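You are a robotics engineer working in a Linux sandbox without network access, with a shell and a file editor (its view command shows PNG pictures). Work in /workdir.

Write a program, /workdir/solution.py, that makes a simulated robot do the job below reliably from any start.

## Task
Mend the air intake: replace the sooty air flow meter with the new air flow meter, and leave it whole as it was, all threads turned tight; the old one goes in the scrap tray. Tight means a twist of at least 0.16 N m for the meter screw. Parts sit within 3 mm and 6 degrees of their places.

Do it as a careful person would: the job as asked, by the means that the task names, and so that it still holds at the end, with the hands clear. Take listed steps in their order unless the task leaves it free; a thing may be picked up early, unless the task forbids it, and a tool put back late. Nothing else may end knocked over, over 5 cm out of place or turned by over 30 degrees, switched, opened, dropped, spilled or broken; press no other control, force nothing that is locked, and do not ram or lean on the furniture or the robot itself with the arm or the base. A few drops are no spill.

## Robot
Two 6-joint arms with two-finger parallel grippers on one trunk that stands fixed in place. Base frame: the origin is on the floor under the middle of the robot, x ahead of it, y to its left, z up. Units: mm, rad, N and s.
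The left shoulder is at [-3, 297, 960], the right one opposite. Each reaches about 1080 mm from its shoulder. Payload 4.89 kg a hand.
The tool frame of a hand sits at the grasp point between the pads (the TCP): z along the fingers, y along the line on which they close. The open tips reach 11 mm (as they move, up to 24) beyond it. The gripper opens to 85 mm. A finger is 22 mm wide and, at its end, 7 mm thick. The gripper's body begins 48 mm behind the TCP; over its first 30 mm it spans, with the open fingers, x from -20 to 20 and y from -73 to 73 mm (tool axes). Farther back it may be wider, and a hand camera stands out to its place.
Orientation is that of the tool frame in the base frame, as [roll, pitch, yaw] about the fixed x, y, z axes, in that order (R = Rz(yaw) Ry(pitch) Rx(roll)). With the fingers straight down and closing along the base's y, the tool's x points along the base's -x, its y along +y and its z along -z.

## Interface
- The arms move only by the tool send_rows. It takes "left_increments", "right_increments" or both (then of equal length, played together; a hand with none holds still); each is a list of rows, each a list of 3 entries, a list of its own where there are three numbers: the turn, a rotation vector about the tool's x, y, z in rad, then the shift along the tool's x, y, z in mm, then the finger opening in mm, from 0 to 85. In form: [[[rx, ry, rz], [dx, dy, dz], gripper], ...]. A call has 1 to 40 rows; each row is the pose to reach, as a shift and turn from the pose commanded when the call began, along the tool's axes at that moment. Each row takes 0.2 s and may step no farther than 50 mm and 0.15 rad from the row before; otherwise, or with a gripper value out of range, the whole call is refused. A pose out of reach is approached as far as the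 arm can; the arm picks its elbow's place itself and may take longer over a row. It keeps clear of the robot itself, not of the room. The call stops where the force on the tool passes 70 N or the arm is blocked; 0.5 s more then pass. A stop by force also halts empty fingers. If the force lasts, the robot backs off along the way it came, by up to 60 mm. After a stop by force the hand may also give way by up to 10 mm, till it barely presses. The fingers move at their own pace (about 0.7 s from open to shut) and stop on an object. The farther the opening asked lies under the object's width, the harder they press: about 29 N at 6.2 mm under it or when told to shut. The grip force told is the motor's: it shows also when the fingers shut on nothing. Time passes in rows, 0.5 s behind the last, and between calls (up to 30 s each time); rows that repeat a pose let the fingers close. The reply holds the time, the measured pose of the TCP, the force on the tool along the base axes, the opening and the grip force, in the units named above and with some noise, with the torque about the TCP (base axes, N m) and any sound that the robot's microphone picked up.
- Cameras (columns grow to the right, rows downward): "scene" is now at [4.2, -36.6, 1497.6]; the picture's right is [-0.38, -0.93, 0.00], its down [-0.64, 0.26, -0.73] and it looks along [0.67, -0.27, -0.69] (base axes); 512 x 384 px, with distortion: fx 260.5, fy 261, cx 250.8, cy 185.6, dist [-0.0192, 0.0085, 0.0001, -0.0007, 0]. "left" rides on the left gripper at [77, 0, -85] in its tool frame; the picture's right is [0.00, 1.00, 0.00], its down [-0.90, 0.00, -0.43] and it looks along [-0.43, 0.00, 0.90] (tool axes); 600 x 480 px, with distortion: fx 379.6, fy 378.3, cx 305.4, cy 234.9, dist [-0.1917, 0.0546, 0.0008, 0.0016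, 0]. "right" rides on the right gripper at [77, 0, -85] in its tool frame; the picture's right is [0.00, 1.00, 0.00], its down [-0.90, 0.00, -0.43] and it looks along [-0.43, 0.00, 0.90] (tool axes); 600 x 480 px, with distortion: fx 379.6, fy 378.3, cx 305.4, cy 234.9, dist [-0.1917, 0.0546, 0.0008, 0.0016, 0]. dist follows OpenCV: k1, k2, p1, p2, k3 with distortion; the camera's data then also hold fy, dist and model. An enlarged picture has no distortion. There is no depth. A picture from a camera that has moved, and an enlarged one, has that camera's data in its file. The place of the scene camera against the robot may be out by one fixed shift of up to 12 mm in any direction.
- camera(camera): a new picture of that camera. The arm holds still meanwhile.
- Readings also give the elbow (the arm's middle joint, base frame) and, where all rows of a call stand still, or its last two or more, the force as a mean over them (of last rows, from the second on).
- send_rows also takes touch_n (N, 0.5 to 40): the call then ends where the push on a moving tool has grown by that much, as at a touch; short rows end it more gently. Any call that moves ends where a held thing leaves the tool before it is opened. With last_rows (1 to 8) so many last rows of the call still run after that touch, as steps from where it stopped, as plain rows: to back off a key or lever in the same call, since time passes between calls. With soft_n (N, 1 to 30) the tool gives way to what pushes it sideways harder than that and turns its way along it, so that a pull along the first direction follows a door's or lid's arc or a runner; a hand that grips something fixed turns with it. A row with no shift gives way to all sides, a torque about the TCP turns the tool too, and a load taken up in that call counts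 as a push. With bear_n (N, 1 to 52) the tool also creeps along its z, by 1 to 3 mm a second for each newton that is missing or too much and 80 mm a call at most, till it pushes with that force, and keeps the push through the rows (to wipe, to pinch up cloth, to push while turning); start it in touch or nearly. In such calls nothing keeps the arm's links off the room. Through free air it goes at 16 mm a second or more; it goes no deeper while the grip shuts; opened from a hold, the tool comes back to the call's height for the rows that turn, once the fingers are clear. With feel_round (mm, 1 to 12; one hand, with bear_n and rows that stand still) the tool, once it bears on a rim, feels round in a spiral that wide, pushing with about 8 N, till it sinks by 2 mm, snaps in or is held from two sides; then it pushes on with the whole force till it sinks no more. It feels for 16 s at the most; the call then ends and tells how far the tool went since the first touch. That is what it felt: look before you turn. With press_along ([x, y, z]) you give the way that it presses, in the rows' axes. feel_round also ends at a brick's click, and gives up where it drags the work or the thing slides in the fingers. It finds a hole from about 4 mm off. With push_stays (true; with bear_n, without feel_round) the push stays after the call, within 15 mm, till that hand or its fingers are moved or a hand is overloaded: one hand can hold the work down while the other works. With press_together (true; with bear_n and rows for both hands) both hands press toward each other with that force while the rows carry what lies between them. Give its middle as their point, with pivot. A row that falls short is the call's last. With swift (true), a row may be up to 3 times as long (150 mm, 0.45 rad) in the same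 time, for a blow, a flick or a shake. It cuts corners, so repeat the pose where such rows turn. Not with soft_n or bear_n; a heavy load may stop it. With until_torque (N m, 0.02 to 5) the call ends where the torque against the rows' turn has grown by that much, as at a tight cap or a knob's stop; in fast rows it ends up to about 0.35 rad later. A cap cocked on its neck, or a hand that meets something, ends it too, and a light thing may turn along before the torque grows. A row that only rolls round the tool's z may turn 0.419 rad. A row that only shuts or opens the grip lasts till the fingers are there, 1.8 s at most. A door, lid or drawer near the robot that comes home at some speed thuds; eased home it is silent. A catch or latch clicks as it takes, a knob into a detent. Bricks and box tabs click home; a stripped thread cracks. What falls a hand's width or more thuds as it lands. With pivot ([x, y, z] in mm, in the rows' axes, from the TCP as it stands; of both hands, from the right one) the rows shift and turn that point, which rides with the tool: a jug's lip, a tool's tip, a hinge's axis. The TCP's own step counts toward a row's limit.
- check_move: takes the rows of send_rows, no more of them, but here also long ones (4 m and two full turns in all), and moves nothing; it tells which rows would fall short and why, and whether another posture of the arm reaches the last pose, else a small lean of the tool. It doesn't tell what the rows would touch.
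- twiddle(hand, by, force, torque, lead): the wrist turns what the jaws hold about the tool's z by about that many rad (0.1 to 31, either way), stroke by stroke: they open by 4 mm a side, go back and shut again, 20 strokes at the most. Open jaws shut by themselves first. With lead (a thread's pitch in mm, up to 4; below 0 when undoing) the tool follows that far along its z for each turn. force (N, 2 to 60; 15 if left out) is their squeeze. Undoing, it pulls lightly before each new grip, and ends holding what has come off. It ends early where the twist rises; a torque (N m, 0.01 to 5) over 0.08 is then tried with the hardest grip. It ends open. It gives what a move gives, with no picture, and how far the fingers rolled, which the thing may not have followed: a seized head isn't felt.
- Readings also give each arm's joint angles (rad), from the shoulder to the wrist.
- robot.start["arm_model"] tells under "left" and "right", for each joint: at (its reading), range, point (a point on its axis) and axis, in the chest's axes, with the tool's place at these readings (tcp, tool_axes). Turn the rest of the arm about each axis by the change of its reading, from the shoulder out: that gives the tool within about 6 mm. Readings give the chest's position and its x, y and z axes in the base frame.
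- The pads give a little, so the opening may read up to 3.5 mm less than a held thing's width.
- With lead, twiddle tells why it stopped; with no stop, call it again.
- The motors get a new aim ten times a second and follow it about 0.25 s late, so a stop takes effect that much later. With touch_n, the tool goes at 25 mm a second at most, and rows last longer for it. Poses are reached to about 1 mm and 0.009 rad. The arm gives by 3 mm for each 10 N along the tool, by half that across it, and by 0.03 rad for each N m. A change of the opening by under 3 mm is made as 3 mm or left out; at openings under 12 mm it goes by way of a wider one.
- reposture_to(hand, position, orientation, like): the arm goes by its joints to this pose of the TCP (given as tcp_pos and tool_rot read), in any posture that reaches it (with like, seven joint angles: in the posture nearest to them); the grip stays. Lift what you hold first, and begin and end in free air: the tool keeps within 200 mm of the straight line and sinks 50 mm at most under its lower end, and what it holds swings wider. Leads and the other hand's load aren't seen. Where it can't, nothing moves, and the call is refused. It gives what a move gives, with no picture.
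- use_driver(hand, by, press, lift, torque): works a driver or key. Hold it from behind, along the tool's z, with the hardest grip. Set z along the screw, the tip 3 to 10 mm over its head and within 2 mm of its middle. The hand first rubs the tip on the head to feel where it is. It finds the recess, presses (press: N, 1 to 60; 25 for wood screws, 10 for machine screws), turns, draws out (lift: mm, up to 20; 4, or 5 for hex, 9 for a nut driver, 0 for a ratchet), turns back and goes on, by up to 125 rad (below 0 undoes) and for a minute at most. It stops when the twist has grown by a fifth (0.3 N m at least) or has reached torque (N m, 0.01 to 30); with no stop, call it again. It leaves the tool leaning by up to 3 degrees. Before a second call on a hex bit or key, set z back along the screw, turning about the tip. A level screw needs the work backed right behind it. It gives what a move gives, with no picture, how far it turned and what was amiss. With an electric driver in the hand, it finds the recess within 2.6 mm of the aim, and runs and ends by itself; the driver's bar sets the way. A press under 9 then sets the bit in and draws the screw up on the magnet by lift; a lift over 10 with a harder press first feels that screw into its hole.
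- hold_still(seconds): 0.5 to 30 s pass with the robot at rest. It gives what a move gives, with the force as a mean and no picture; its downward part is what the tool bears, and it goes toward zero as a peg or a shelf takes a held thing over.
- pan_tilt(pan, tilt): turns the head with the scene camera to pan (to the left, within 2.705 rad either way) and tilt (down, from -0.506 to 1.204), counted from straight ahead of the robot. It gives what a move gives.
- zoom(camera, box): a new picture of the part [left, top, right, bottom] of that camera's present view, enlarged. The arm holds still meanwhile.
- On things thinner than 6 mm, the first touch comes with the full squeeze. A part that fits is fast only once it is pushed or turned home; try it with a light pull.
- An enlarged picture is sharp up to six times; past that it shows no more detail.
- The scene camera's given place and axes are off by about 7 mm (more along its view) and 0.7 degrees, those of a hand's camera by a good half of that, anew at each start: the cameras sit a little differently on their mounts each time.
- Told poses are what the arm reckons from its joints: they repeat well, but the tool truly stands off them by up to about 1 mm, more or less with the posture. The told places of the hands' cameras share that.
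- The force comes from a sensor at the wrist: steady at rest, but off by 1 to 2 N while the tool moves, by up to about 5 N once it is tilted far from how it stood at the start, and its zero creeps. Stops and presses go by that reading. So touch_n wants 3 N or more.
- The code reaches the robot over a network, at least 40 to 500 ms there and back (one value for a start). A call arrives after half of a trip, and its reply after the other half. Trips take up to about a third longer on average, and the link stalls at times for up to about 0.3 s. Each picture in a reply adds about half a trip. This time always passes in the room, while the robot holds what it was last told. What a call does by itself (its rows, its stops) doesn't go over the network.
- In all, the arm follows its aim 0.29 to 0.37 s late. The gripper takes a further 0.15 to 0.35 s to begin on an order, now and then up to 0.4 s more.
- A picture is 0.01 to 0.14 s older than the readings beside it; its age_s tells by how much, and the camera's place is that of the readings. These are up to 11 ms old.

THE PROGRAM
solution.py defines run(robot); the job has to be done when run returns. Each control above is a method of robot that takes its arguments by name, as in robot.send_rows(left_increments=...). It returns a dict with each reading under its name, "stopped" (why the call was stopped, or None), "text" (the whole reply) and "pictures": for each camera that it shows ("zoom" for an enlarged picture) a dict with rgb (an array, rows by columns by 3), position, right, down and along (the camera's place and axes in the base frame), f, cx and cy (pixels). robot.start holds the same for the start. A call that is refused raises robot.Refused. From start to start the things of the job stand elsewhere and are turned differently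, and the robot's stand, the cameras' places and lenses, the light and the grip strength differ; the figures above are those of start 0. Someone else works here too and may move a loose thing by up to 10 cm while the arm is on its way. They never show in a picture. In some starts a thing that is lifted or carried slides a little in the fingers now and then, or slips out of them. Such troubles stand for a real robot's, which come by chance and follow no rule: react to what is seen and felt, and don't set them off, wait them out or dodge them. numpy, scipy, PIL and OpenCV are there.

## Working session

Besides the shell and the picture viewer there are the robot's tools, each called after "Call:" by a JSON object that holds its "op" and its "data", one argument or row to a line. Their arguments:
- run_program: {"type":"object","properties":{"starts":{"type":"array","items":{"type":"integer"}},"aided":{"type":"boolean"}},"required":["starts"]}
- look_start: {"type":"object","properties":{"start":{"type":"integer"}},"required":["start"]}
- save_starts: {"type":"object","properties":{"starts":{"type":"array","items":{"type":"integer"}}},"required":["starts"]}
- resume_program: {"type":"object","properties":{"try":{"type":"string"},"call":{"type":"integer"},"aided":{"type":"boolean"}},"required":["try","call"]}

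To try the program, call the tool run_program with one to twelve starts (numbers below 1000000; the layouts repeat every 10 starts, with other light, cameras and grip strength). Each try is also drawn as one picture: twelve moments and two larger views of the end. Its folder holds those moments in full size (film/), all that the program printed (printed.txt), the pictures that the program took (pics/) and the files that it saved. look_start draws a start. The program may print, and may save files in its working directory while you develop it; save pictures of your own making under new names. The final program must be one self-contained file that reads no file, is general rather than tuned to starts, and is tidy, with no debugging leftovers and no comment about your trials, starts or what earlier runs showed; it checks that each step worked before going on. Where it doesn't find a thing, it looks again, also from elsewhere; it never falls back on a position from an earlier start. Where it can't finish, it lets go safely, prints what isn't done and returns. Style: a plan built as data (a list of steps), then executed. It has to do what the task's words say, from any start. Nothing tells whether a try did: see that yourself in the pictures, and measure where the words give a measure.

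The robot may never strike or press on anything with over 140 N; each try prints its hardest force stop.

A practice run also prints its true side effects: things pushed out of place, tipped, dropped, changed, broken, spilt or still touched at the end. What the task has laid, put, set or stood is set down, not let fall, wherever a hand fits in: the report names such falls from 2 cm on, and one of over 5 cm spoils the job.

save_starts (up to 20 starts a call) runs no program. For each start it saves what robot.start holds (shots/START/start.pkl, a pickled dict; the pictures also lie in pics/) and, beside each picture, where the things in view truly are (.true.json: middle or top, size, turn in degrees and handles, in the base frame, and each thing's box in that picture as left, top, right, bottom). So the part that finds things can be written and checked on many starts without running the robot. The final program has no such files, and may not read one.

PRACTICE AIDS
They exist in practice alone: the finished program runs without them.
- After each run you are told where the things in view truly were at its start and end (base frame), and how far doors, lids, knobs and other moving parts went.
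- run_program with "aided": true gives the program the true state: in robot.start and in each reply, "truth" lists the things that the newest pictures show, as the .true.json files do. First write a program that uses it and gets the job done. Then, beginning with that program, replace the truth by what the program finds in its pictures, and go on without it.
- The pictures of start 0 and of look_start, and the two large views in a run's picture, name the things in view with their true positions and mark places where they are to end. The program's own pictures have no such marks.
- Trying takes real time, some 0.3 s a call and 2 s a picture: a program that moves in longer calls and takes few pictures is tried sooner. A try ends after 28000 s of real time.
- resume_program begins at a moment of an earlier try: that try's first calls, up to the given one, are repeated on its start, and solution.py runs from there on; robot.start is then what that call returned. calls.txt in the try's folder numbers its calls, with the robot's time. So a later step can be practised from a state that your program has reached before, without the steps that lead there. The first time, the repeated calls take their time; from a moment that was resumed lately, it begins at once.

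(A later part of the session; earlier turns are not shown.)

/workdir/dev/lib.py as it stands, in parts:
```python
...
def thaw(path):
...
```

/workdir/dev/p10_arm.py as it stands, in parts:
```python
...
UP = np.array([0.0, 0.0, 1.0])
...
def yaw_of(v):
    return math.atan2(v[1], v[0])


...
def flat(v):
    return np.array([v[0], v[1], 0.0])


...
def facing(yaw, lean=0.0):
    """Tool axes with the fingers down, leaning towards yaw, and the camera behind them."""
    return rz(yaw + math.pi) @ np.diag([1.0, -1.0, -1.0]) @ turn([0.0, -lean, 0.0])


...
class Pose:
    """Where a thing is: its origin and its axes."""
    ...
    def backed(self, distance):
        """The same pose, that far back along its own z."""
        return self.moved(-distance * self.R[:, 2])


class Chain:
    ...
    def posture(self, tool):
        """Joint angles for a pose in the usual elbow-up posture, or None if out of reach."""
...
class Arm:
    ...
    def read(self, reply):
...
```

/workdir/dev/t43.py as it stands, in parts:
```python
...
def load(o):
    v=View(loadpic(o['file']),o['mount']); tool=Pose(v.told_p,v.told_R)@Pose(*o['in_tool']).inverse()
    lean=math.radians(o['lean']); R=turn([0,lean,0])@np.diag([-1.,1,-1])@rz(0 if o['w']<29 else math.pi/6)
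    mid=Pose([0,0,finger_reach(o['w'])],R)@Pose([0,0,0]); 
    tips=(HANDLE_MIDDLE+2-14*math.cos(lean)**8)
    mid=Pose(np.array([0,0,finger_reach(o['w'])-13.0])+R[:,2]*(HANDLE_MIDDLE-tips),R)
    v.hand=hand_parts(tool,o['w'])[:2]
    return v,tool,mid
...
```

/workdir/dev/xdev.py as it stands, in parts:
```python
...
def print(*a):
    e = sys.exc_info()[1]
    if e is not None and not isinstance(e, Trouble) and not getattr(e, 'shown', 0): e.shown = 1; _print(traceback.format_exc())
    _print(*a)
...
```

```bash
cd /workdir/dev; cat p30_shape.py; cat plan_view.py; cat t45.py
```

```text
# ---------------------------------------------------------------- shapes and their outlines

def block(x, y, z, edge=0.0):
    """Corners of a box, given by its three ranges, with its edges rounded off."""
    corners = np.array([[a, b, c] for a in x for b in y for c in z], float)
    if not edge:
        return corners
    inward = np.sign(corners.mean(axis=0) - corners) * edge
    bevels = np.array([[0, 1, 1], [1, 0, 1], [1, 1, 0], [1, 0.3, 0.3], [0.3, 1, 0.3], [0.3, 0.3, 1]])
    return (corners[:, None] + inward[:, None] * bevels).reshape(-1, 3)


def lathe(profile, x=0.0, y=0.0, sides=24):
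    """A round solid about an upright axis, from (radius, height) pairs."""
    a = np.linspace(0, 2 * math.pi, sides, endpoint=False)
    return np.vstack([np.c_[x + r * np.cos(a), y + r * np.sin(a), np.full(sides, z)] for r, z in profile])


def slab(corners, z):
    return np.array([[x, y, h] for x, y in corners for h in z], float)


class Solid:
    """Convex parts at a pose in the room."""

    def __init__(self, parts, pose):
        self.pose, self.parts = pose, [pose(part) for part in parts]
        self.faces = [np.unique(ConvexHull(part).equations.round(4), axis=0) for part in self.parts]

    def distance(self, points):
        """How far points are outside, never overstated; below 0 inside."""
        return np.min([(points @ f[:, :3].T + f[:, 3]).max(axis=-1) for f in self.faces], axis=0)

    def hides(self, eye, points):
        hidden = np.zeros(points.shape[:-1], bool)
        for f in self.faces:
            rate = (points - eye) @ f[:, :3].T
            at = -(f[:, :3] @ eye + f[:, 3]) / np.where(rate == 0, 1e-9, rate)
            enter, leave = np.where(rate < 0, at, 0.0).max(axis=-1), np.where(rate >= 0, at, 1.0).min(axis=-1)
            hidden |= enter < np.minimum(leave, 0.995)
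        return hidden


def skin(parts, gap):
    """Points spread over a model's corners and edges, about gap apart."""
    points = []
    for part in parts:
        for a, b in itertools.combinations(part[ConvexHull(part).vertices], 2):
            points.append(np.linspace(a, b, 2 + int(np.linalg.norm(a - b) / gap)))
    points = np.vstack(points)
    points = points[Solid(parts, Pose(np.zeros(3))).distance(points) > -0.8]
    chosen, far = [], np.linalg.norm(points - points.mean(axis=0), axis=1)
    while far.max() > gap or not chosen:
        chosen.append(points[far.argmax()])
        far = np.minimum(far if len(chosen) > 1 else np.inf, np.linalg.norm(points - chosen[-1], axis=1))
    return np.array(chosen)


def paint(view, parts, shrink=1):
    """The mask that convex parts (in room coordinates) cover in a view, made smaller by shrink."""
    mask = np.zeros((int(view.size[1]) // shrink, int(view.size[0]) // shrink), np.uint8)
    for part in parts:
        part = part[(part - view.p) @ view.R[:, 2] > 10.0]
        if len(part):
            pixels = np.clip((view.project(part) + 0.5) / shrink - 0.5, -4000, 4000)
            cv2.fillConvexPoly(mask, cv2.convexHull(np.round(pixels * 8).astype(np.int32)), 1, shift=3)
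    return mask


def outline(view, parts, pose, gap, ignored):
    """Points of the model that form its outline in a view, with their outward normals there."""
    placed = [pose(part) for part in parts]
    cover = paint(view, placed) | ignored
    points, normals = [np.zeros((0, 3))], [np.zeros((0, 2))]
    for world in placed:
        pixels = view.project(world)
        hull = cv2.convexHull(pixels.astype(np.float32), returnPoints=False)[:, 0]
        hull = np.r_[hull, hull[0]]
        edges = np.diff(pixels[hull], axis=0)
        lengths = np.linalg.norm(edges, axis=1) + 1e-9
        ends = np.cumsum(lengths)
        along = np.arange(gap / 2, min(ends[-1], 6000.0), gap)
        k = np.searchsorted(ends, along)
        s = (1 - (ends[k] - along) / lengths[k])[:, None]
        points.append(world[hull[k]] * (1 - s) + world[hull[k + 1]] * s)
        normals.append(edges[k][:, ::-1] * [1, -1] / lengths[k][:, None])
    points, normals = np.vstack(points), np.vstack(normals)
    inside = view.shows(points, 5.0)
    points, normals = points[inside], normals[inside]
    outside = np.round(view.project(points) + 2.5 * normals).astype(int)
    free = cover[outside[:, 1], outside[:, 0]] == 0
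    return points[free], normals[free]


def find_edges(image, pixels, normals, reach, least):
    """Offsets along the normals to the best fall of the image, and whether there is one."""
    steps = np.arange(-math.ceil(reach) - 2, math.ceil(reach) + 3, dtype=float)
    lines = (pixels[:, None] + normals[:, None] * steps[None, :, None]).astype(np.float32)
    profile = cv2.remap(image, lines, None, cv2.INTER_LINEAR, borderMode=cv2.BORDER_REPLICATE)
    fall = profile[:, :-2] - profile[:, 2:]
    steps = steps[1:-1]
    best = (fall * np.exp(-0.5 * (steps / (reach + 1)) ** 2))[:, 1:-1].argmax(axis=1) + 1
    rows = np.arange(len(best))
    before, peak, after = fall[rows, best - 1], fall[rows, best], fall[rows, best + 1]
    shift = np.clip((after - before) / np.maximum(4 * peak - 2 * before - 2 * after, 1e-6), -0.5, 0.5)
    return steps[best] + shift, peak > least


def fit_outline(views, feature, parts, pose, stiff, reaches, least, solids=(), ignored=None, axes=np.eye(3)):
    """Move a model till its outline lies on the edges where the feature falls outwards. stiff
    holds the expected errors (turns about and shifts along axes; 0 locks one), reaches the search
    widths in mm. Returns the pose and the share of the outline that found its edge."""
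    stiff = np.array(stiff, float)
    free = stiff > 0
    images = [feature(view) for view in views]
    ignored = ignored or [0] * len(views)
    first, total, share = pose, np.zeros(6), 0.0
    for reach in reaches:
        rows, misses, count = [np.zeros((0, 6))], [np.zeros(0)], 0
        for view, image, mask in zip(views, images, ignored):
            scale = view.scale(pose.p)
            world, normals = outline(view, parts, pose, max(3.0, 0.4 * scale), mask)
            for solid in solids:
                seen = ~solid.hides(view.p, world)
                world, normals = world[seen], normals[seen]
            if not len(world):
                continue
            pixels = view.project(world)
            offsets, good = find_edges(image, pixels, normals, max(1.5, reach * scale), least)
            pull = np.stack([((view.project(world + 0.1 * e) - pixels) * normals).sum(axis=1) for e in np.eye(3)], -1)
            rows.append((np.c_[np.cross(world - pose.p, pull) @ axes, pull @ axes] * 10 / scale)[good])
            misses.append(offsets[good] / scale)
            count += len(world)
        J, miss = np.vstack(rows)[:, free], np.concatenate(misses)
        if len(miss) < 8:
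            return first, 0.0
        width = max(reach / 3, 0.5 / scale, 0.1)
        hold, step = (3 * width / stiff[free]) ** 2, np.zeros(free.sum())
        for _ in range(6):
            weight = 1 / (1 + ((miss - J @ step) / width) ** 2)
            step = np.linalg.solve(J.T @ (J * weight[:, None]) + np.diag(hold),
                                   J.T @ (miss * weight) - hold * total[free])
        share = np.sum(np.abs(miss - J @ step) < max(0.4, 1.2 / scale)) / count
        total[free] += step
        full = np.zeros(6)
        full[free] = step
        pose = Pose(pose.p + axes @ full[3:], turn(axes @ full[:3]) @ pose.R)
    return pose, share


def blobs(image, levels, least, most):
    """Outlines of the patches that stand by each of the levels above the image's median."""
    areas = []
    for level in np.median(image) + np.array(levels):
        mask = cv2.morphologyEx((image > level).astype(np.uint8), cv2.MORPH_OPEN, np.ones((2, 2), np.uint8))
        for contour in cv2.findContours(mask, cv2.RETR_LIST, cv2.CHAIN_APPROX_SIMPLE)[0]:
            area, middle = cv2.contourArea(contour, True), contour[:, 0].mean(axis=0)
            if contour.min() < 2 or np.any(contour[:, 0].max(axis=0) > np.array(image.shape[::-1]) - 3):
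                continue
            if least < -area < most and not any(abs(area / a - 1) < 0.06 and np.abs(middle - m).max() < 8 for a, m in areas):
                areas.append((area, middle))
                yield contour


def centroid(mask):
    m = cv2.moments(mask, True)
    return np.array([m["m10"], m["m01"]]) / max(m["m00"], 1.0), m["m00"]


def lay_on_blob(view, contour, parts, level, period, convex):
    """The upright pose at which a model best covers a blob, and how well it does (0 to 1).
    The model's origin is on the given level; with none, the blob's size tells it."""
    shrink = 2 if cv2.contourArea(contour) > 1200 else 1
    blob = np.zeros((int(view.size[1]) // shrink, int(view.size[0]) // shrink), np.uint8)
    cv2.fillPoly(blob, [(cv2.convexHull(contour) if convex else contour) * 8 // shrink], 1, shift=3)
    pixel, area = centroid(blob)
    corners = np.vstack(parts)
    middle = (corners.min(axis=0) + corners.max(axis=0)) / 2
    ray = view.rays(pixel * shrink)
    if ray[2] > -0.2:
        return None, 0.0
    distance = 600.0 if level is None else (level + middle[2] - view.p[2]) / ray[2]

    def lay(yaw, distance):
        aim = pixel
        for step in range(3):
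            ray = view.rays(aim * shrink)
            if level is not None:
                distance = (level + middle[2] - view.p[2]) / min(ray[2], -0.1)
            pose = Pose(view.p + distance * ray - rz(yaw) @ middle, rz(yaw))
            mask = paint(view, [pose(part) for part in parts], shrink)
            painted, covered = centroid(mask)
            if not covered or (step == 0 and level is not None and not 0.4 < covered / area < 2.5):
                return 0.0, yaw, distance, pose
            aim, distance = aim + pixel - painted, distance * math.sqrt(covered / area)
        both = cv2.countNonZero(mask & blob)
        return both / (covered + area - both), yaw, distance, pose

    best = (0.0, 0.0, distance, None)
    for yaw in np.arange(0.0, period - 0.01, math.pi / 8):
        best = max(best, lay(yaw, best[2]), key=lambda b: b[0])
    for step in (0.2, 0.1, 0.05) if best[0] > 0.5 else ():
        best = max(best, lay(best[1] - step, best[2]), lay(best[1] + step, best[2]), key=lambda b: b[0])
    return best[3], best[0]


def spot(view, image, levels, parts, level, period, fits=lambda pose: True, convex=True, least=0.7):
    """The upright pose of a model that best explains some bright blob of the image, or None."""
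    best = (least, None)
    for contour in blobs(image, levels, 60, image.size / 3):
        pose, score = lay_on_blob(view, contour, parts, level, period, convex)
        if score > best[0] and fits(pose):
            best = (score, pose)
    return best[1]


def silhouette(view, image, around, size, ignored):
    """The patches near a point on which the image stands out from the background."""
    rows, columns = np.indices(image.shape)
    pixel = view.project(around)
    near = (np.hypot(columns - pixel[0], rows - pixel[1]) < size * view.scale(around)) & (ignored == 0)
    if near.sum() < 100:
        return np.zeros(image.shape, np.uint8)
    low, high = np.percentile(image[near], [45, 85])
    mask = cv2.morphologyEx(((image > 0.6 * low + 0.4 * high) & (ignored == 0)).astype(np.uint8),
                            cv2.MORPH_OPEN, np.ones((3, 3), np.uint8))
    labels, count = ndimage.label(mask)
    weights = np.bincount(labels[near], minlength=count + 1) * (np.arange(count + 1) > 0)
    return ndimage.binary_fill_holes((weights > 0.25 * weights.max())[labels]).astype(np.uint8)


def search_poses(views, feature, parts, around, solids, ignored):
    """The likeliest poses of a thing that may lie any way near a point, from its silhouettes in
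    several views. solids are what it can neither enter nor be seen through."""
    points = skin(parts, 8.0)
    middle = points.mean(axis=0)
    points, size = points - middle, np.linalg.norm(points - middle, axis=1).max()
    masks = [silhouette(view, feature(view), around, size, mask) for view, mask in zip(views, ignored)]
    if not all(mask.any() for mask in masks):
        return []
    around = meet([(view, centroid(mask)[0]) for view, mask in zip(views, masks)])[0]

    pitch, n = size / 14, 22
    grid = around + pitch * np.moveaxis(np.mgrid[-n:n + 1, -n:n + 1, -n:n + 1], 0, -1).reshape(2 * n + 1, -1, 3)
    outside = sum(np.clip(-solid.distance(grid), 0, None) for solid in solids)
    for view, mask, unknown in zip(views, masks, ignored):
        away = view.sample(cv2.distanceTransform(1 - (mask | unknown), cv2.DIST_L2, 3), grid) / view.scale(around)
        for solid in solids:
            away[solid.hides(view.p, grid)] = 0.0
        outside = np.maximum(outside, away)
    outside = ndimage.gaussian_filter(outside.reshape([2 * n + 1] * 3), 0.5)
    field = np.stack([outside, *np.gradient(outside, pitch)], -1)

    turns = Rotation.random(900, random_state=1).as_matrix()
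    shifts = np.zeros((len(turns), 1, 3))
    for step in range(24):
        arms = points @ turns.transpose(0, 2, 1)
        cells = np.clip(np.round((arms + shifts) / pitch).astype(int) + n, 0, 2 * n)
        values = field[cells[..., 0], cells[..., 1], cells[..., 2]]
        cost, push = (values[..., 0] ** 2).mean(axis=1), -values[..., 1:] * values[..., :1]
        shifts += 2.5 * push.mean(axis=1, keepdims=True)
        turns = turn(4.0 * np.cross(arms, push).mean(axis=1) / size ** 2) @ turns
        if step in (7, 15):
            keep = np.argsort(cost)[:len(cost) // 3]
            turns, shifts = turns[keep], shifts[keep]

    small = [mask[2::4, 2::4][:mask.shape[0] // 4, :mask.shape[1] // 4] for mask in masks]
    ranked = []
    for R, shift, miss in zip(turns, shifts[:, 0], cost):
        pose = Pose(around + shift - R @ middle, R)
        covered = [(paint(view, [pose(part) for part in parts], 4) & mask).sum() / max(mask.sum(), 1)
                   for view, mask in zip(views, small)]
        ranked.append((np.mean(covered) - 0.1 * math.sqrt(miss), pose))
    poses = []
    for _, pose in sorted(ranked, key=lambda r: -r[0]):
        if all(np.linalg.norm(turn_of(pose.R.T @ other.R)) > 0.5 for other in poses):
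            poses.append(pose)
    return poses[:3]
from lib import *
def plan_img(job, extra=()):
    im=np.full((700,700,3),255,np.uint8)
    def px(p): p=np.atleast_2d(p); return np.c_[(450-p[:,1])*0.55+30, (1400-p[:,0])*0.55].astype(np.int32)
    for q in px(job.sight.bare): cv2.circle(im,tuple(int(x) for x in q),2,(225,215,190),-1)
    g=level_grid(np.array([800,-100,740.]),800,10).reshape(-1,3); e=(g[:,:2]@job.sight.edges[:,:2].T+job.sight.edges[:,2]).max(1)
    for q in px(g[np.abs(e)<5]): cv2.circle(im,tuple(int(x) for x in q),1,(0,0,0),-1)
    for n,s in job.room.things.items():
        if n=='bench': continue
        for part in s.parts: cv2.polylines(im,[cv2.convexHull(px(part))],True,(200,0,0) if n!='left arm' else (0,0,200),1)
    if job.depot: cv2.circle(im,tuple(int(x) for x in px(job.depot.p)[0]),5,(0,150,0),-1)
    for p,c in extra: cv2.circle(im,tuple(int(x) for x in px(p)[0]),4,c,-1)
    return im
if __name__=='__main__':
    sheet([plan_img(thaw(f'043_start{s}/state6.pkl')) for s in range(80,90)],4,380)
    for s in range(80,90):
        j=thaw(f'043_start{s}/state6.pkl'); print(s,j.depot,(j.sight.edges@[*j.depot.p[:2],1]).max())
from t43 import *
from multiprocessing import Pool
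parts=[middle.inverse()(p) for p in model()]
def one(g):
    out=[]; noted_in=None
    for o in g[:9]:
        v,tool,mid=load(o)
        noted=tool@(noted_in or mid)
        across = unit(np.cross(tool.R[:, 1], noted.R[:, 2]))
        axes = np.column_stack([across, tool.R[:, 1], np.cross(across, tool.R[:, 1])])
        def best(shifts, leans, stiff):
            guesses = [Pose(noted.p + axes @ [x, 0, z], turn(lean * axes[:, 1]) @ noted.R)
                       for x, z, lean in itertools.product(shifts, (0, -7, -14), leans)]
            return max((fit_outline([v], greenness, parts, guess, stiff, (6, 4, 3, 2, 1, 0.6), 0.05, axes=axes)
                        for guess in guesses), key=lambda fit: fit[1])
        slid = best([0.0], [0.0], [0.005, 0.005, 0.005, 0.3, 0.5, 6])
        free = best([0.0], [0,0.2,-0.2], [0.005, 0.15, 0.005, 6, 0.5, 6])
        a,b=[tool.inverse()@f[0]@middle.inverse() for f in (slid,free)]
        out.append(f"{a.p[0]:.1f},{a.p[2]:.1f}({slid[1]*100:.0f})"+(f"[{b.p[0]:.0f},{b.p[2]:.0f}/{180-math.degrees(b.tilt):.0f} {free[1]*100:.0f}]" if free[1]>slid[1]+0.08 else ''))
    return f"{g[0]['run'][-2:]} {g[0]['grasp']} w{g[0]['w']} l{g[0]['lean']:.0f} "+' '.join(out)
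G=[list(g) for k,g in itertools.groupby(D,key=lambda o:(o['run'],o['grasp']))]
G=[g if len(g)<6 else g[:2]+g[2::5] for g in G]
with Pool(2) as p:
    for r in p.imap(one,G): print(r)
```

```bash
cd /workdir; ls runs/046_start95/pics | wc -l; grep -n "find_standing \[rack" runs/046_start95/printed.txt | head; python3 - <<'E'
import json,glob
for f in glob.glob('/workdir/shots/0/pics/*scene*.true.json')[:1]:
    for t in json.load(open(f)) if isinstance(json.load(open(f)),list) else json.load(open(f)).get('things',[]): print(t)
E
cat dev/pic_at.py dev/mont.py
```

```text
414
346:[ 576 1016.9] find_standing [rack] -> P([1010.49 -363.84  740.2 ] y-27.2 t0.0)  
470:[ 742 1234.0] find_standing [rack] -> P([1010.48 -364.05  740.2 ] y-27.2 t0.0)  
531:[ 811 1305.9] find_standing [rack] -> P([1010.28 -363.91  740.2 ] y-27.1 t0.0)  
592:[ 881 1376.8] find_standing [rack] -> P([1010.2  -364.23  740.2 ] y-27.1 t0.0)  
654:[ 952 1448.3] find_standing [rack] -> P([1010.78 -363.11  740.2 ] y-27.1 t0.0)  
{'name': 'new air flow meter', 'centre': [630.0, -182.0, 777.0], 'size': [62.0, 45.0, 62.0], 'yaw': 97.0, 'tilt': 3, 'foot_top_z': [744.0, 810.0], 'box': [210, 198, 228, 209]}
{'name': 'meter screw', 'centre': [799.0, -247.0, 837.0], 'size': [9.0, 9.0, 15.0], 'yaw': -45.0, 'tilt': 0, 'foot_top_z': [830.0, 845.0]}
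{'name': 'meter screw', 'centre': [822.0, -293.0, 837.0], 'size': [9.0, 9.0, 15.0], 'yaw': -45.0, 'tilt': 0, 'foot_top_z': [830.0, 845.0]}
{'name': 'sooty air flow meter', 'centre': [816.0, -265.0, 822.0], 'size': [62.0, 45.0, 62.0], 'yaw': -45.0, 'tilt': 0, 'foot_top_z': [791.0, 853.0], 'box': [218, 154, 232, 165]}
{'name': 'scrap tray', 'top': [926.0, -513.0, 744.0], 'size': [134.0, 104.0], 'yaw': -47.0}
{'name': 'meter stand', 'centre': [615.0, -119.0, 765.0], 'size': [84.0, 140.0, 50.0], 'yaw': -34.0, 'tilt': 0, 'foot_top_z': [740.0, 790.0], 'box': [180, 202, 227, 235]}
{'name': 'leaflet', 'centre': [929.0, -25.0, 873.0], 'size': [420.0, 193.0, 265.0], 'yaw': -29.0, 'tilt': 0, 'foot_top_z': [740.0, 1005.0], 'box': [110, 95, 199, 215]}
"""pic_at.py run lo hi ... : picture files taken between these call numbers"""
import sys,glob,re
run=sys.argv[1]; r=list(map(int,sys.argv[2:]))
calls=[(int(l.split()[0]),l.split()[3]) for l in open(f'/workdir/runs/{run}/calls.txt') if l.split()[0].isdigit()]
shots=[n for n,name in calls if name in('zoom','camera')]
files=[f for f in sorted(glob.glob(f'/workdir/runs/{run}/pics/*.png'),key=lambda f:int(f.split('/')[-1].split('_')[0])) if '/000_' not in f]
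if len(shots)!=len(files): print('mismatch',len(shots),len(files),file=sys.stderr)
print(' '.join(f for n,f in zip(shots,files) if any(a<=n<=b for a,b in zip(r[::2],r[1::2]))))
import sys
from PIL import Image, ImageDraw
def mont(files, out, cols=3, w=600):
    ims=[Image.open(f).convert('RGB') for f in files]
    ims=[m.resize((w,int(m.height*w/m.width)),Image.LANCZOS) if m.width!=w else m for m in ims]
    h=max(m.height for m in ims); rows=(len(ims)+cols-1)//cols
    W=Image.new('RGB',(w*min(cols,len(ims)),h*rows))
    for i,m in enumerate(ims):
        ImageDraw.Draw(m).text((3,3),'/'.join(files[i].split('/')[-3::2]),fill=(255,255,0))
        W.paste(m,((i%cols)*w,(i//cols)*h))
    W.save(out)
if __name__=='__main__':
    mont(sys.argv[3:],'/workdir/pics/m.png',int(sys.argv[1]),int(sys.argv[2]))
```

```bash
cd /workdir; python3 dev/mont.py 3 520 $(python3 dev/pic_at.py 046_start95 739 742 755 770); sed -n 466,530p runs/046_start95/printed.txt | cut -c1-200
```

```text
[ 736 1226.6]   grip [0.00] -> 5.60 l p=[591.4 116.8 845.6] f=[ 1.9  1.4 -0.6] m=[-0.07  0.08  0.12] w=5.6 q5=-0.38 
[ 737 1228.1]     grip [44.80] -> 44.40 r p=[592.   97.6 913. ] f=[ 2.  -1.8  1.4] m=[0.   0.19 0.27] w=44.4 q5=-0.39 
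[ 738 1229.9]   let_go [] -> None  
[ 738 1229.9] pass_driver [G(w27.0 z[ 0.13  0.22 -0.97] y[-0.87  0.5   0.  ])] -> True  
[ 742 1234.0] find_standing [rack] -> P([1010.48 -364.05  740.2 ] y-27.2 t0.0)  
[ 746 1238.3]   check_move False P([567.63 140.46 996.9 ] y134.7 t144.0) right hand would fall short: row 10 (row 10: the arm would meet the other arm; short by 5.0 mm and 0.244 rad; no clear posture 
[ 747 1238.3]   check_move False P([567.63 140.46 996.9 ] y134.7 t144.0) right hand would fall short: row 11, 12 (row 11: the arm would meet the other arm; short by 5.0 mm and 0.244 rad; no clear post
[ 748 1238.3]   check_move False P([567.63 140.46 996.9 ] y134.7 t144.0) right hand would fall short: row 11, 12 (row 11: the arm would meet the other arm; short by 5.0 mm and 0.244 rad; no clear post
[ 749 1238.3]   check_move False P([567.63 140.46 996.9 ] y134.7 t144.0) right hand would fall short: row 11, 12 (row 11: the arm would meet the other arm; short by 6.0 mm and 0.262 rad; no clear post
[ 750 1238.3]   check_move False P([567.63 140.46 996.9 ] y134.7 t144.0) right hand would fall short: row 11, 12 (row 11: the arm would meet the other arm; short by 5.0 mm and 0.244 rad; no clear post
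[ 751 1238.3]   check_move False P([567.63 140.46 996.9 ] y134.7 t144.0) right hand would fall short: row 11, 12 (row 11: the arm would meet the other arm; short by 14.0 mm and 0.262 rad; no clear pos
[ 752 1238.3]   check_move False P([567.63 140.46 996.9 ] y134.7 t144.0) right hand would fall short: row 11, 12 (row 11: the arm would meet the other arm; short by 12.0 mm and 0.262 rad; no clear pos
[ 753 1238.3]   check_move False P([567.63 140.46 996.9 ] y134.7 t144.0) right hand would fall short: row 11, 12 (row 11: the arm would meet the other arm; short by 11.0 mm and 0.244 rad; no clear pos
[ 754 1238.3]   check_move False P([567.63 140.46 996.9 ] y134.7 t144.0) right hand would fall short: row 10 (row 10: the arm would meet the other arm; short by 5.0 mm and 0.244 rad; no clear posture 
[ 755 1238.3]   check_move False P([567.63 140.46 996.9 ] y134.7 t144.0) right hand would fall short: row 11, 12 (row 11: the arm would meet the other arm; short by 5.0 mm and 0.244 rad; no clear post
[ 756 1238.3]   check_move False P([567.63 140.46 996.9 ] y134.7 t144.0) right hand would fall short: row 11, 12 (row 11: the arm would meet the other arm; short by 5.0 mm and 0.244 rad; no clear post
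[ 757 1238.3]   check_move False P([567.63 140.46 996.9 ] y134.7 t144.0) right hand would fall short: row 11, 12 (row 11: the arm would meet the other arm; short by 6.0 mm and 0.262 rad; no clear post
[ 758 1238.3]   check_move False P([567.63 140.46 996.9 ] y134.7 t144.0) right hand would fall short: row 11, 12 (row 11: the arm would meet the other arm; short by 5.0 mm and 0.244 rad; no clear post
[ 759 1238.3]   check_move False P([567.63 140.46 996.9 ] y134.7 t144.0) right hand would fall short: row 11, 12 (row 11: the arm would meet the other arm; short by 14.0 mm and 0.262 rad; no clear pos
[ 760 1238.3]   check_move False P([567.63 140.46 996.9 ] y134.7 t144.0) right hand would fall short: row 11, 12 (row 11: the arm would meet the other arm; short by 12.0 mm and 0.262 rad; no clear pos
[ 761 1238.3]   check_move False P([567.63 140.46 996.9 ] y134.7 t144.0) right hand would fall short: row 11, 12 (row 11: the arm would meet the other arm; short by 11.0 mm and 0.244 rad; no clear pos
[ 762 1238.3]   check_move False P([556.94 122.16 996.9 ] y164.7 t144.0) right hand would fall short: row 8 (row 8: the arm would meet the other arm; short by 5.0 mm and 0.157 rad; no clear posture re
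[ 763 1238.3]   check_move False P([556.94 122.16 996.9 ] y164.7 t144.0) right hand would fall short: row 9, 10 (row 9: the arm would meet the other arm; short by 5.0 mm and 0.157 rad; no clear postur
[ 764 1238.3]   check_move False P([556.94 122.16 996.9 ] y164.7 t144.0) right hand would fall short: row 9, 10 (row 9: the arm would meet the other arm; short by 5.0 mm and 0.157 rad; no clear postur
[ 765 1238.3]   check_move False P([556.94 122.16 996.9 ] y164.7 t144.0) right hand would fall short: row 9, 10 (row 9: the arm would meet the other arm; short by 5.0 mm and 0.157 rad; no clear postur
[ 766 1238.3]   check_move False P([556.94 122.16 996.9 ] y164.7 t144.0) right hand would fall short: row 9, 10 (row 9: the arm would meet the other arm; short by 2.0 mm and 0.07 rad; no clear posture
[ 767 1238.3]   check_move False P([556.94 122.16 996.9 ] y164.7 t144.0) right hand would fall short: row 10, 11 (row 10: the arm would meet the other arm; short by 10.0 mm and 0.175 rad; no clear pos
[ 768 1238.3]   check_move False P([556.94 122.16 996.9 ] y164.7 t144.0) right hand would fall short: row 10, 11 (row 10: the arm would meet the other arm; short by 8.0 mm and 0.14 rad; no clear postu
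[ 769 1238.3]   check_move False P([556.94 122.16 996.9 ] y164.7 t144.0) right hand would fall short: row 10, 11 (row 10: the arm would meet the other arm; short by 3.0 mm and 0.07 rad; no clear postu
[ 770 1238.3]   check_move False P([556.94 122.16 996.9 ] y164.7 t144.0) right hand would fall short: row 8 (row 8: the arm would meet the other arm; short by 5.0 mm and 0.157 rad; no clear posture re
[ 771 1238.3]   check_move False P([556.94 122.16 996.9 ] y164.7 t144.0) right hand would fall short: row 9, 10 (row 9: the arm would meet the other arm; short by 5.0 mm and 0.157 rad; no clear postur
[ 772 1238.3]   check_move False P([556.94 122.16 996.9 ] y164.7 t144.0) right hand would fall short: row 9, 10 (row 9: the arm would meet the other arm; short by 5.0 mm and 0.157 rad; no clear postur
[ 773 1238.3]   check_move False P([556.94 122.16 996.9 ] y164.7 t144.0) right hand would fall short: row 9, 10 (row 9: the arm would meet the other arm; short by 5.0 mm and 0.157 rad; no clear postur
[ 774 1238.3]   check_move False P([556.94 122.16 996.9 ] y164.7 t144.0) right hand would fall short: row 9, 10 (row 9: the arm would meet the other arm; short by 2.0 mm and 0.07 rad; no clear posture
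[ 775 1238.3]   check_move False P([556.94 122.16 996.9 ] y164.7 t144.0) right hand would fall short: row 10, 11 (row 10: the arm would meet the other arm; short by 14.0 mm and 0.157 rad; no clear pos
[ 776 1238.3]   check_move False P([556.94 122.16 996.9 ] y164.7 t144.0) right hand would fall short: row 10, 11 (row 10: the arm would meet the other arm; short by 10.0 mm and 0.175 rad; no clear pos
[ 777 1238.3]   check_move False P([556.94 122.16 996.9 ] y164.7 t144.0) right hand would fall short: row 10, 11 (row 10: the arm would meet the other arm; short by 8.0 mm and 0.14 rad; no clear postu
[ 778 1238.3]   check_move False P([556.94 122.16 996.9 ] y164.7 t144.0) right hand would fall short: row 10, 11 (row 10: the arm would meet the other arm; short by 3.0 mm and 0.07 rad; no clear postu
[ 781 1251.1] find_near [driver] -> P([596.03 110.85 806.77] y42.8 t0.6)  cpu 2.0
[ 781 1251.1]      shares [0.78]
[ 781 1251.1] choose_grasp  -> G(w27.0 z[ 0.13  0.22 -0.97] y[-0.87  0.5   0.  ])  
[ 784 1257.8]   still_there [driver] -> True  
[ 784 1257.8]        shares [0.81]
[ 785 1261.2]   feel [P([595.68 108.39 908.37] y-77.1 t165.2), 6.00, 5.00] -> 0.36 r p=[595.8 108.6 908.8] f=[ 1.7 -0.5 -0.2] m=[0.08 0.25 0.06] w=41.7 q5=-1.26 
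[ 786 1262.7]   grip [0.00] -> 26.90 r p=[595.7 108.5 908.8] f=[ 1.3 -1.   0.7] m=[0.08 0.3  0.07] w=26.9 q5=-1.26 
[ 786 1262.7] take [driver, G(w27.0 z[ 0.13  0.22 -0.97] y[-0.87  0.5   0.  ])] -> None  
[ 787 1264.4] grip [40.00] -> 40.00 l p=[590.9 116.1 845.5] f=[ 0.  -1.1 -1.1] m=[-0.01 -0.07  0.15] w=40.0 q5=-0.38 
[ 788 1268.6] feel [P([595.71 108.46 993.56] y-77.2 t165.3), 15.00, 5.00] -> 0.16 r p=[595.7 108.3 993.4] f=[ 1.5 -0.5 -1.2] m=[0.1  0.24 0.03] w=26.9 q5=-1.26 
[ 789 1268.6] see_handle [] -> P([25.32 -0.06 99.37] y-119.1 t164.2)  
[ 789 1268.6] place_for_load  -> P([1010.48 -364.05  745.2 ] y-29.7 t0.0)  
[ 792 1274.9] still_stands [rack] -> True  
[ 793 1274.9] see_handle [] -> P([23.83  0.22 99.77] y-119.2 t165.1)  
[ 796 1279.7]      stop: stopped in row 12 (right hand): the force on the tool changed by as much as was asked; the commanded pose now lies on the row's line, as far along as the tool g
[ 796 1279.7] feel [P([1008.27 -365.35  839.23] y-149.7 t165.0), 5.00, 2.50] -> 56.97 r p=[1007.8 -365.4  896.2] f=[ 2.9 -0.2  0.4] m=[0.03 0.44 0.07] w=26.9 q5=-0.63 
stand the driver in its rack: the driver met something on its way down
[ 798 1285.0]   feel [P([1007.8 -365.4  956.2] y-149.9 t165.0), 35.00, 5.00] -> 0.60 r p=[1007.9 -365.4  955.6] f=[ 1.7 -0.3 -0.6] m=[0.06 0.27 0.04] w=26.9 q5=-0.63 
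[ 798 1285.0] recover [] -> None  
[ 798 1285.0] choose_grasp  -> G(w27.0 z[ 0.13  0.22 -0.97] y[-0.87  0.5   0.  ])  
[ 798 1285.0]   place_for_load  -> P([596.08 110.9  805.2 ] y-15.0 t0.0)  
[ 801 1290.5]   see_handle [] -> P([23.56  0.2  99.61] y-119.1 t165.3)  
[ 804 1295.5]   feel [P([594.27 109.09 907.23] y-135.0 t165.0), 6.00, 5.00] -> 0.37 r p=[594.2 109.  907.6] f=[ 2.8  0.4 -0.8] m=[-0.03  0.43  0.06] w=26.9 q5=-0.20 
[ 805 1297.1]   grip [0.00] -> 5.60 l p=[591.  116.3 845.5] f=[ 1.1 -0.2 -1. ] m=[0.07 0.   0.14] w=5.6 q5=-0.38 
[ 806 1298.6]     grip [40.90] -> 40.80 r p=[594.1 108.9 907.8] f=[ 3.2  0.3 -0.2] m=[-0.03  0.48  0.07] w=40.8 q5=-0.20 
[ 807 1300.4]   let_go [] -> None  
[ 807 1300.4] pass_driver [G(w27.0 z[ 0.13  0.22 -0.97] y[-0.87  0.5   0.  ])] -> True  
```

View /workdir/pics/m.png

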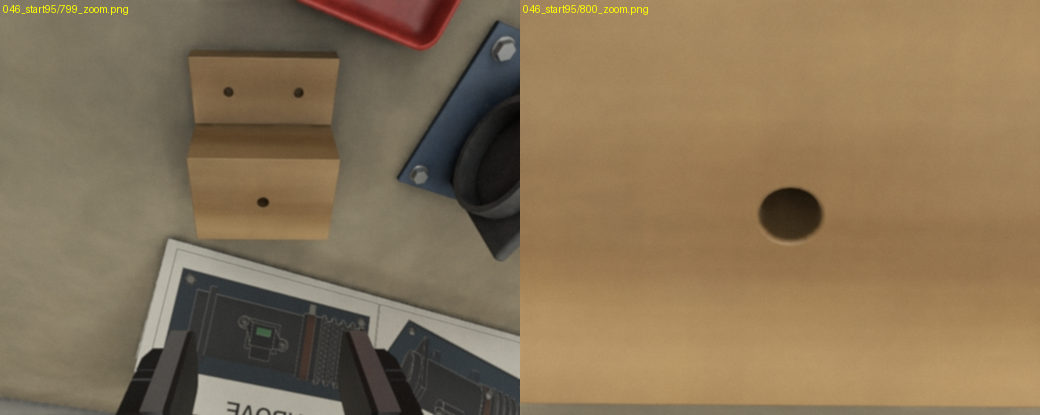

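```bash
cd /workdir; grep -H "slipped out" runs/0[3-4]*/printed.txt | grep -v "^[^:]*:\[" | sed 's#runs/##; s#/printed.txt##' | awk -F: '{print $2":"$3}' | sort | uniq -c; echo; grep -l "==== 12" runs/*/printed.txt | wc -l; grep -H "slipped out" runs/*/printed.txt | grep -v "^[^:]*:\[" | grep -i "push the new"; cat > dev/t46.py <<'E'
from lib import *
for s in range(90,100):
    j=thaw(f'046_start{s}/state4.pkl'); a=j.right
    r=j.room['rack'] if 'rack' in j.room else None
    out=[]
    if r is not None:
      for x in (-22,22):
        p=r([x,-50,28.0]); yaw=yaw_of(p-a.base)
        for lean in range(0,60,5):
            if all(a.chain.posture(Pose(p+h*UP,facing(yaw,math.radians(lean))).backed(20)) is not None for h in (0,35)): break
        out.append((round(np.linalg.norm(flat(p-a.base))),lean))
    print(s,r,out,j.room['stand'],j.room['new meter'])
E
cd dev; python3 t46.py
```

```text
      4 fetch the driver: the driver slipped out of the fingers
      2 lay the old meter in the scrap tray: the old meter slipped out of the fingers
      2 move the first screw to the new meter: the driver slipped out of the fingers
      3 push the new meter home: the new meter slipped out of the fingers
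      6 stand the driver in its rack: the driver slipped out of the fingers
      3 stand the new meter in the meter stand: the new meter slipped out of the fingers
      4 undo the first screw: the driver slipped out of the fingers
      1 undo the second screw: the driver slipped out of the fingers

33
runs/038_start62/printed.txt:push the new meter home: the new meter slipped out of the fingers
runs/038_start71/printed.txt:push the new meter home: the new meter slipped out of the fingers
runs/038_start78/printed.txt:push the new meter home: the new meter slipped out of the fingers
90 P([1031.345 -399.159  739.794] y-25.4 t0.0) [(930, 5), (970, 15)] P([ 615.053 -119.771  739.794] y146.2 t0.0) P([ 595.512 -150.331  789.794] y119.4 t0.0)
91 P([1053.977 -338.729  740.317] y-50.7 t0.0) [(944, 10), (970, 15)] P([662.351 -60.566 740.317] y160.5 t0.0) P([650.584 -94.774 790.317] y-60.6 t0.0)
92 P([1063.107 -270.601  740.058] y95.7 t0.0) [(1064, 40), (1066, 40)] P([771.827  23.792 740.058] y141.8 t0.0) P([749.734  -4.87  790.058] y-59.5 t0.0)
93 P([1064.447 -321.127  739.955] y-50.7 t0.0) [(956, 10), (981, 15)] P([653.232 -56.918 739.955] y145.5 t0.0) P([633.764 -86.069 789.955] y119.0 t0.0)
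94 P([1061.752 -330.743  740.047] y-11.0 t0.0) [(972, 15), (1014, 25)] P([660.705 -74.56  740.047] y134.9 t0.0) P([685.525 -49.706 790.047] y119.3 t0.0)
95 P([1019.897 -375.327  740.204] y-25.4 t0.0) [(919, 0), (958, 10)] P([ 626.077 -109.1    740.204] y135.1 t0.0) P([ 601.042 -133.522  790.204] y-164.5 t0.0)
96 P([1052.777 -294.885  740.112] y-50.7 t0.0) [(947, 10), (971, 15)] P([ 624.965 -110.084  740.112] y135.2 t0.0) P([ 599.573 -135.403  790.112] y-165.1 t0.0)
97 P([1107.937 -203.913  740.639] y-19.6 t0.0) [(1026, 25), (1064, 40)] P([725.414 -33.048 740.639] y108.2 t0.0) P([690.125 -44.303 790.639] y119.3 t0.0)Traceback (most recent call last):
  File "/workdir/dev/t46.py", line 3, in <module>
    j=thaw(f'046_start{s}/state4.pkl'); a=j.right
  File "/workdir/dev/lib.py", line 40, in thaw
    return dec(pickle.load(open('/workdir/runs/'+path,'rb'))[2])
                           ~~~~^^^^^^^^^^^^^^^^^^^^^^^^^^^^
FileNotFoundError: [Errno 2] No such file or directory: '/workdir/runs/046_start98/state4.pkl'
```

```bash
cd /workdir; for s in 62 71 78; do echo "== $s"; grep -n -A22 "==== 12" runs/038_start$s/printed.txt | grep -v "shares\|choose_grasp" | cut -c1-190 | head -18;  done; python3 - <<'E'
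import re
for s in (62,71,78):
    t=open(f'/workdir/runs/038_start{s}/printed.txt').read()
    print(s, [l[:100] for l in t.splitlines() if not l.startswith('[')][:8])
E
```

```text
== 62
306:[ 453  623.0] ==== 12 push the new meter home
307-[ 459  633.9] find_near [new meter] -> P([751.3   -4.53 789.52] y-60.1 t0.0)  
310-[ 462  635.9]   still_there [new meter] -> True  
312-[ 463  639.2]   feel [P([757.37  -1.05 815.71] y119.9 t180.0), 6.00, 5.00] -> 0.10 r p=[757.3  -1.3 815.8] f=[ 0.6  0.4 -0.4] m=[-0.06  0.09  0.02] w=54.0 q5=1.43 
313-[ 464  640.5]   grip [0.00] -> 40.00 r p=[757.3  -1.3 815.8] f=[ 0.5  0.6 -0.1] m=[-0.11  0.09  0.02] w=40.0 q5=1.43 
314-[ 464  640.5] take [new meter, G(w40.0 z[-0.  0. -1.] y[0. 1. 0.])] -> None  
315-[ 465  644.0] feel [P([757.34  -1.16 880.75] y119.9 t179.9), 15.00, 5.00] -> -0.35 r p=[757.1  -1.4 881.1] f=[ 0.3  0.5 -1.1] m=[-0.06  0.05 -0.01] w=40.0 q5=1.43 
316-[ 468  650.2] feel [P([ 889.07 -193.05  896.8 ] y134.9 t180.0), 6.00, 2.00] -> -0.00 r p=[ 889.6 -192.7  896.8] f=[ 0.3  0.3 -1. ] m=[-0.03  0.04  0.02] w=40.0 q5=0.90 
317-[ 469  655.8]      stop: stopped in row 23 (right hand): the force on the tool changed by as much as was asked; the commanded pose now lies on the row's line, as far along as the tool g
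318-[ 469  655.8]      SOUND: heard: snap
319-[ 469  655.8] feel [P([ 889.07 -193.05  851.8 ] y134.9 t180.0), 24.00, 2.00] -> 13.81 r p=[ 889.5 -192.8  865.6] f=[ 0.1 -0.2  2.2] m=[0.06 0.11 0.02] w=40.0 q5=0.90 
320-push the new meter home: the new meter does not go home
321-[ 471  659.8]        stop: stopped in row 6 (right hand): the force on the tool changed by as much as was asked; the commanded pose now lies on the row's line, as far along as the tool g
322-[ 471  659.8]   feel [P([ 889.5 -192.8  915.6] y134.8 t179.9), 25.00, 5.00] -> 32.50 r p=[ 889.4 -192.5  883.1] f=[-4.4 -0.2 12.6] m=[-0.04  0.42  0.  ] w=40.0 q5=0.90 
323-[ 471  659.8] recover [] -> None  
324-[ 473  661.8]    stop: stopped in row 5 (right hand): the held thing left the tool; the commanded pose is now the measured one
325-[ 473  661.8]    SOUND: heard: thud
326-push the new meter home: the new meter slipped out of the fingers
== 71
151:[ 283  484.0] ==== 12 push the new meter home
152-[ 289  493.1] find_near [new meter] -> P([650.88 -94.53 790.88] y-60.2 t0.0)  
155-[ 292  495.0]   still_there [new meter] -> True  
157-[ 293  498.1]   feel [P([656.95 -91.05 817.06] y119.8 t180.0), 6.00, 5.00] -> 0.04 r p=[657.1 -91.3 817.1] f=[-0.3 -0.1  0.6] m=[ 0.01 -0.06 -0.01] w=53.8 q5=1.36 
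158-[ 294  500.0]   grip [0.00] -> 40.00 r p=[657.2 -91.3 817.3] f=[-0.3 -0.3  0.6] m=[ 0.04 -0.04 -0.02] w=40.0 q5=1.36 
159-[ 294  500.0] take [new meter, G(w40.0 z[-0.  0. -1.] y[0. 1. 0.])] -> None  
160-[ 295  503.5] feel [P([657.04 -91.16 882.13] y119.7 t179.9), 15.00, 5.00] -> 0.63 r p=[656.8 -91.7 881.5] f=[-0.2 -0.3 -0.8] m=[ 0.04 -0.03 -0.03] w=40.0 q5=1.36 
161-[ 298  509.6] feel [P([ 818.39 -264.13  898.1 ] y135.1 t180.0), 6.00, 2.00] -> 0.60 r p=[ 818.8 -264.4  898.7] f=[-0.6 -0.7  0.7] m=[-0.13  0.   -0.01] w=40.0 q5=0.81 
162-[ 299  514.9]      stop: stopped in row 23 (right hand): the force on the tool changed by as much as was asked; the commanded pose now lies on the row's line, as far along as the tool g
163-[ 299  514.9]      SOUND: heard: snap
164-[ 299  514.9] feel [P([ 818.39 -264.13  853.1 ] y135.1 t180.0), 24.00, 2.00] -> 15.30 r p=[ 818.8 -264.3  868.4] f=[-0.8 -1.   2.7] m=[-0.01 -0.07 -0.03] w=40.0 q5=0.82 
165-push the new meter home: the new meter does not go home
166-[ 301  518.6]        stop: stopped in row 5 (right hand): the force on the tool changed by as much as was asked; the commanded pose now lies on the row's line, as far along as the tool g
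167-[ 301  518.6]   feel [P([ 818.8 -264.3  918.4] y134.9 t179.4), 25.00, 5.00] -> 43.10 r p=[ 818.4 -264.5  875.3] f=[-1.  -0.2 -1.5] m=[-0.02  0.09 -0.01] w=40.0 q5=0.81 
168-[ 301  518.6] recover [] -> None  
169-[ 303  520.5]    stop: stopped in row 5 (right hand): the held thing left the tool; the commanded pose is now the measured one
170-push the new meter home: the new meter slipped out of the fingers
171-[ 305  523.9]   grip [14.00] -> 14.10 r p=[ 738.6 -189.9  889.9] f=[-0.3 -0.1  0.1] m=[ 0.02 -0.04 -0.03] w=14.1 q5=0.51 
== 78
252:[ 439  874.4] ==== 12 push the new meter home
253-[ 445  885.9] find_near [new meter] -> P([628.37 -57.39 790.63] y119.3 t0.0)  
256-[ 448  892.4]   still_there [new meter] -> True  
258-[ 449  896.0]   feel [P([622.26 -60.81 816.81] y-60.7 t180.0), 6.00, 5.00] -> -0.31 r p=[622.4 -60.9 816.5] f=[ 0.1 -0.2 -0.2] m=[0.04 0.01 0.01] w=53.6 q5=-1.71 
259-[ 450  898.4]   grip [0.00] -> 40.00 r p=[622.5 -60.9 816.8] f=[0.1 0.3 0.3] m=[0.   0.   0.03] w=40.0 q5=-1.72 
260-[ 450  898.4] take [new meter, G(w40.0 z[-0.  0. -1.] y[0. 1. 0.])] -> None  
261-[ 451  902.0] feel [P([622.35 -60.85 881.75] y-60.7 t179.9), 15.00, 5.00] -> 0.05 r p=[622.5 -60.8 881.7] f=[ 0.8  0.5 -0.6] m=[-0.04  0.12 -0.01] w=40.0 q5=-1.72 
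262-[ 454  911.5] feel [P([ 818.14 -264.08  897.5 ] y135.0 t180.0), 6.00, 2.00] -> 0.10 r p=[ 818.2 -263.9  897.6] f=[0.1 0.4 0. ] m=[-0.02  0.    0.02] w=40.0 q5=0.81 
263-[ 455  917.3]      stop: stopped in row 23 (right hand): the force on the tool changed by as much as was asked; the commanded pose now lies on the row's line, as far along as the tool g
264-[ 455  917.3]      SOUND: heard: snap
265-[ 455  917.3] feel [P([ 818.14 -264.08  852.5 ] y135.0 t180.0), 24.00, 2.00] -> 11.70 r p=[ 818.1 -263.1  864.2] f=[-2.8  1.1  3.4] m=[0.  0.1 0. ] w=40.0 q5=0.81 
266-push the new meter home: the new meter does not go home
267-[ 457  921.6]        stop: stopped in row 6 (right hand): the force on the tool changed by as much as was asked; the commanded pose now lies on the row's line, as far along as the tool g
268-[ 457  921.6]   feel [P([ 818.1 -263.1  914.2] y135.2 t179.7), 25.00, 5.00] -> 44.20 r p=[ 817.6 -263.5  870. ] f=[ 0.   1.5 -1.6] m=[0.04 0.03 0.  ] w=40.0 q5=0.81 
269-[ 457  921.6] recover [] -> None  
270-[ 459  926.3]    SOUND: heard: pop
271-[ 460  926.3] inspect_meter [] -> True  
272-[ 464  936.0] feel [P([ 811.13 -257.29  905.94] y135.0 t175.2), 6.00, 2.00] -> -0.26 r p=[ 811.  -256.7  905.7] f=[0.3 0.2 0.1] m=[0.   0.04 0.03] w=40.0 q5=0.80 
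62 ['push the new meter home: the new meter does not go home', 'push the new meter home: the new meter slipped out of the fingers', 'push the new meter home: the new meter is not to be found', 'push the new meter home: the new meter is not to be found', 'push the new meter home: the new meter is not to be found', 'push the new meter home: the new meter is not to be found', 'push the new meter home: the new meter is not to be found', 'push the new meter home: the new meter is not to be found']
71 ['push the new meter home: the new meter does not go home', 'push the new meter home: the new meter slipped out of the fingers', 'push the new meter home: the new meter is not to be found', 'push the new meter home: the new meter is not to be found', 'push the new meter home: the new meter is not to be found', 'push the new meter home: the new meter is not to be found', 'push the new meter home: the new meter is not to be found', 'push the new meter home: the new meter is not to be found']
78 ['move the second screw to the new meter: the driver does not turn the screw out', 'move the second screw to the new meter: the driver has shifted in the fingers', 'push the new meter home: the new meter does not go home', 'push the new meter home: the new meter does not go home', 'push the new meter home: the new meter does not go home', 'push the new meter home: the new meter slipped out of the fingers', 'push the new meter home: a screw is missing from the new meter', 'push the new meter home: a screw is missing from the new meter']
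```

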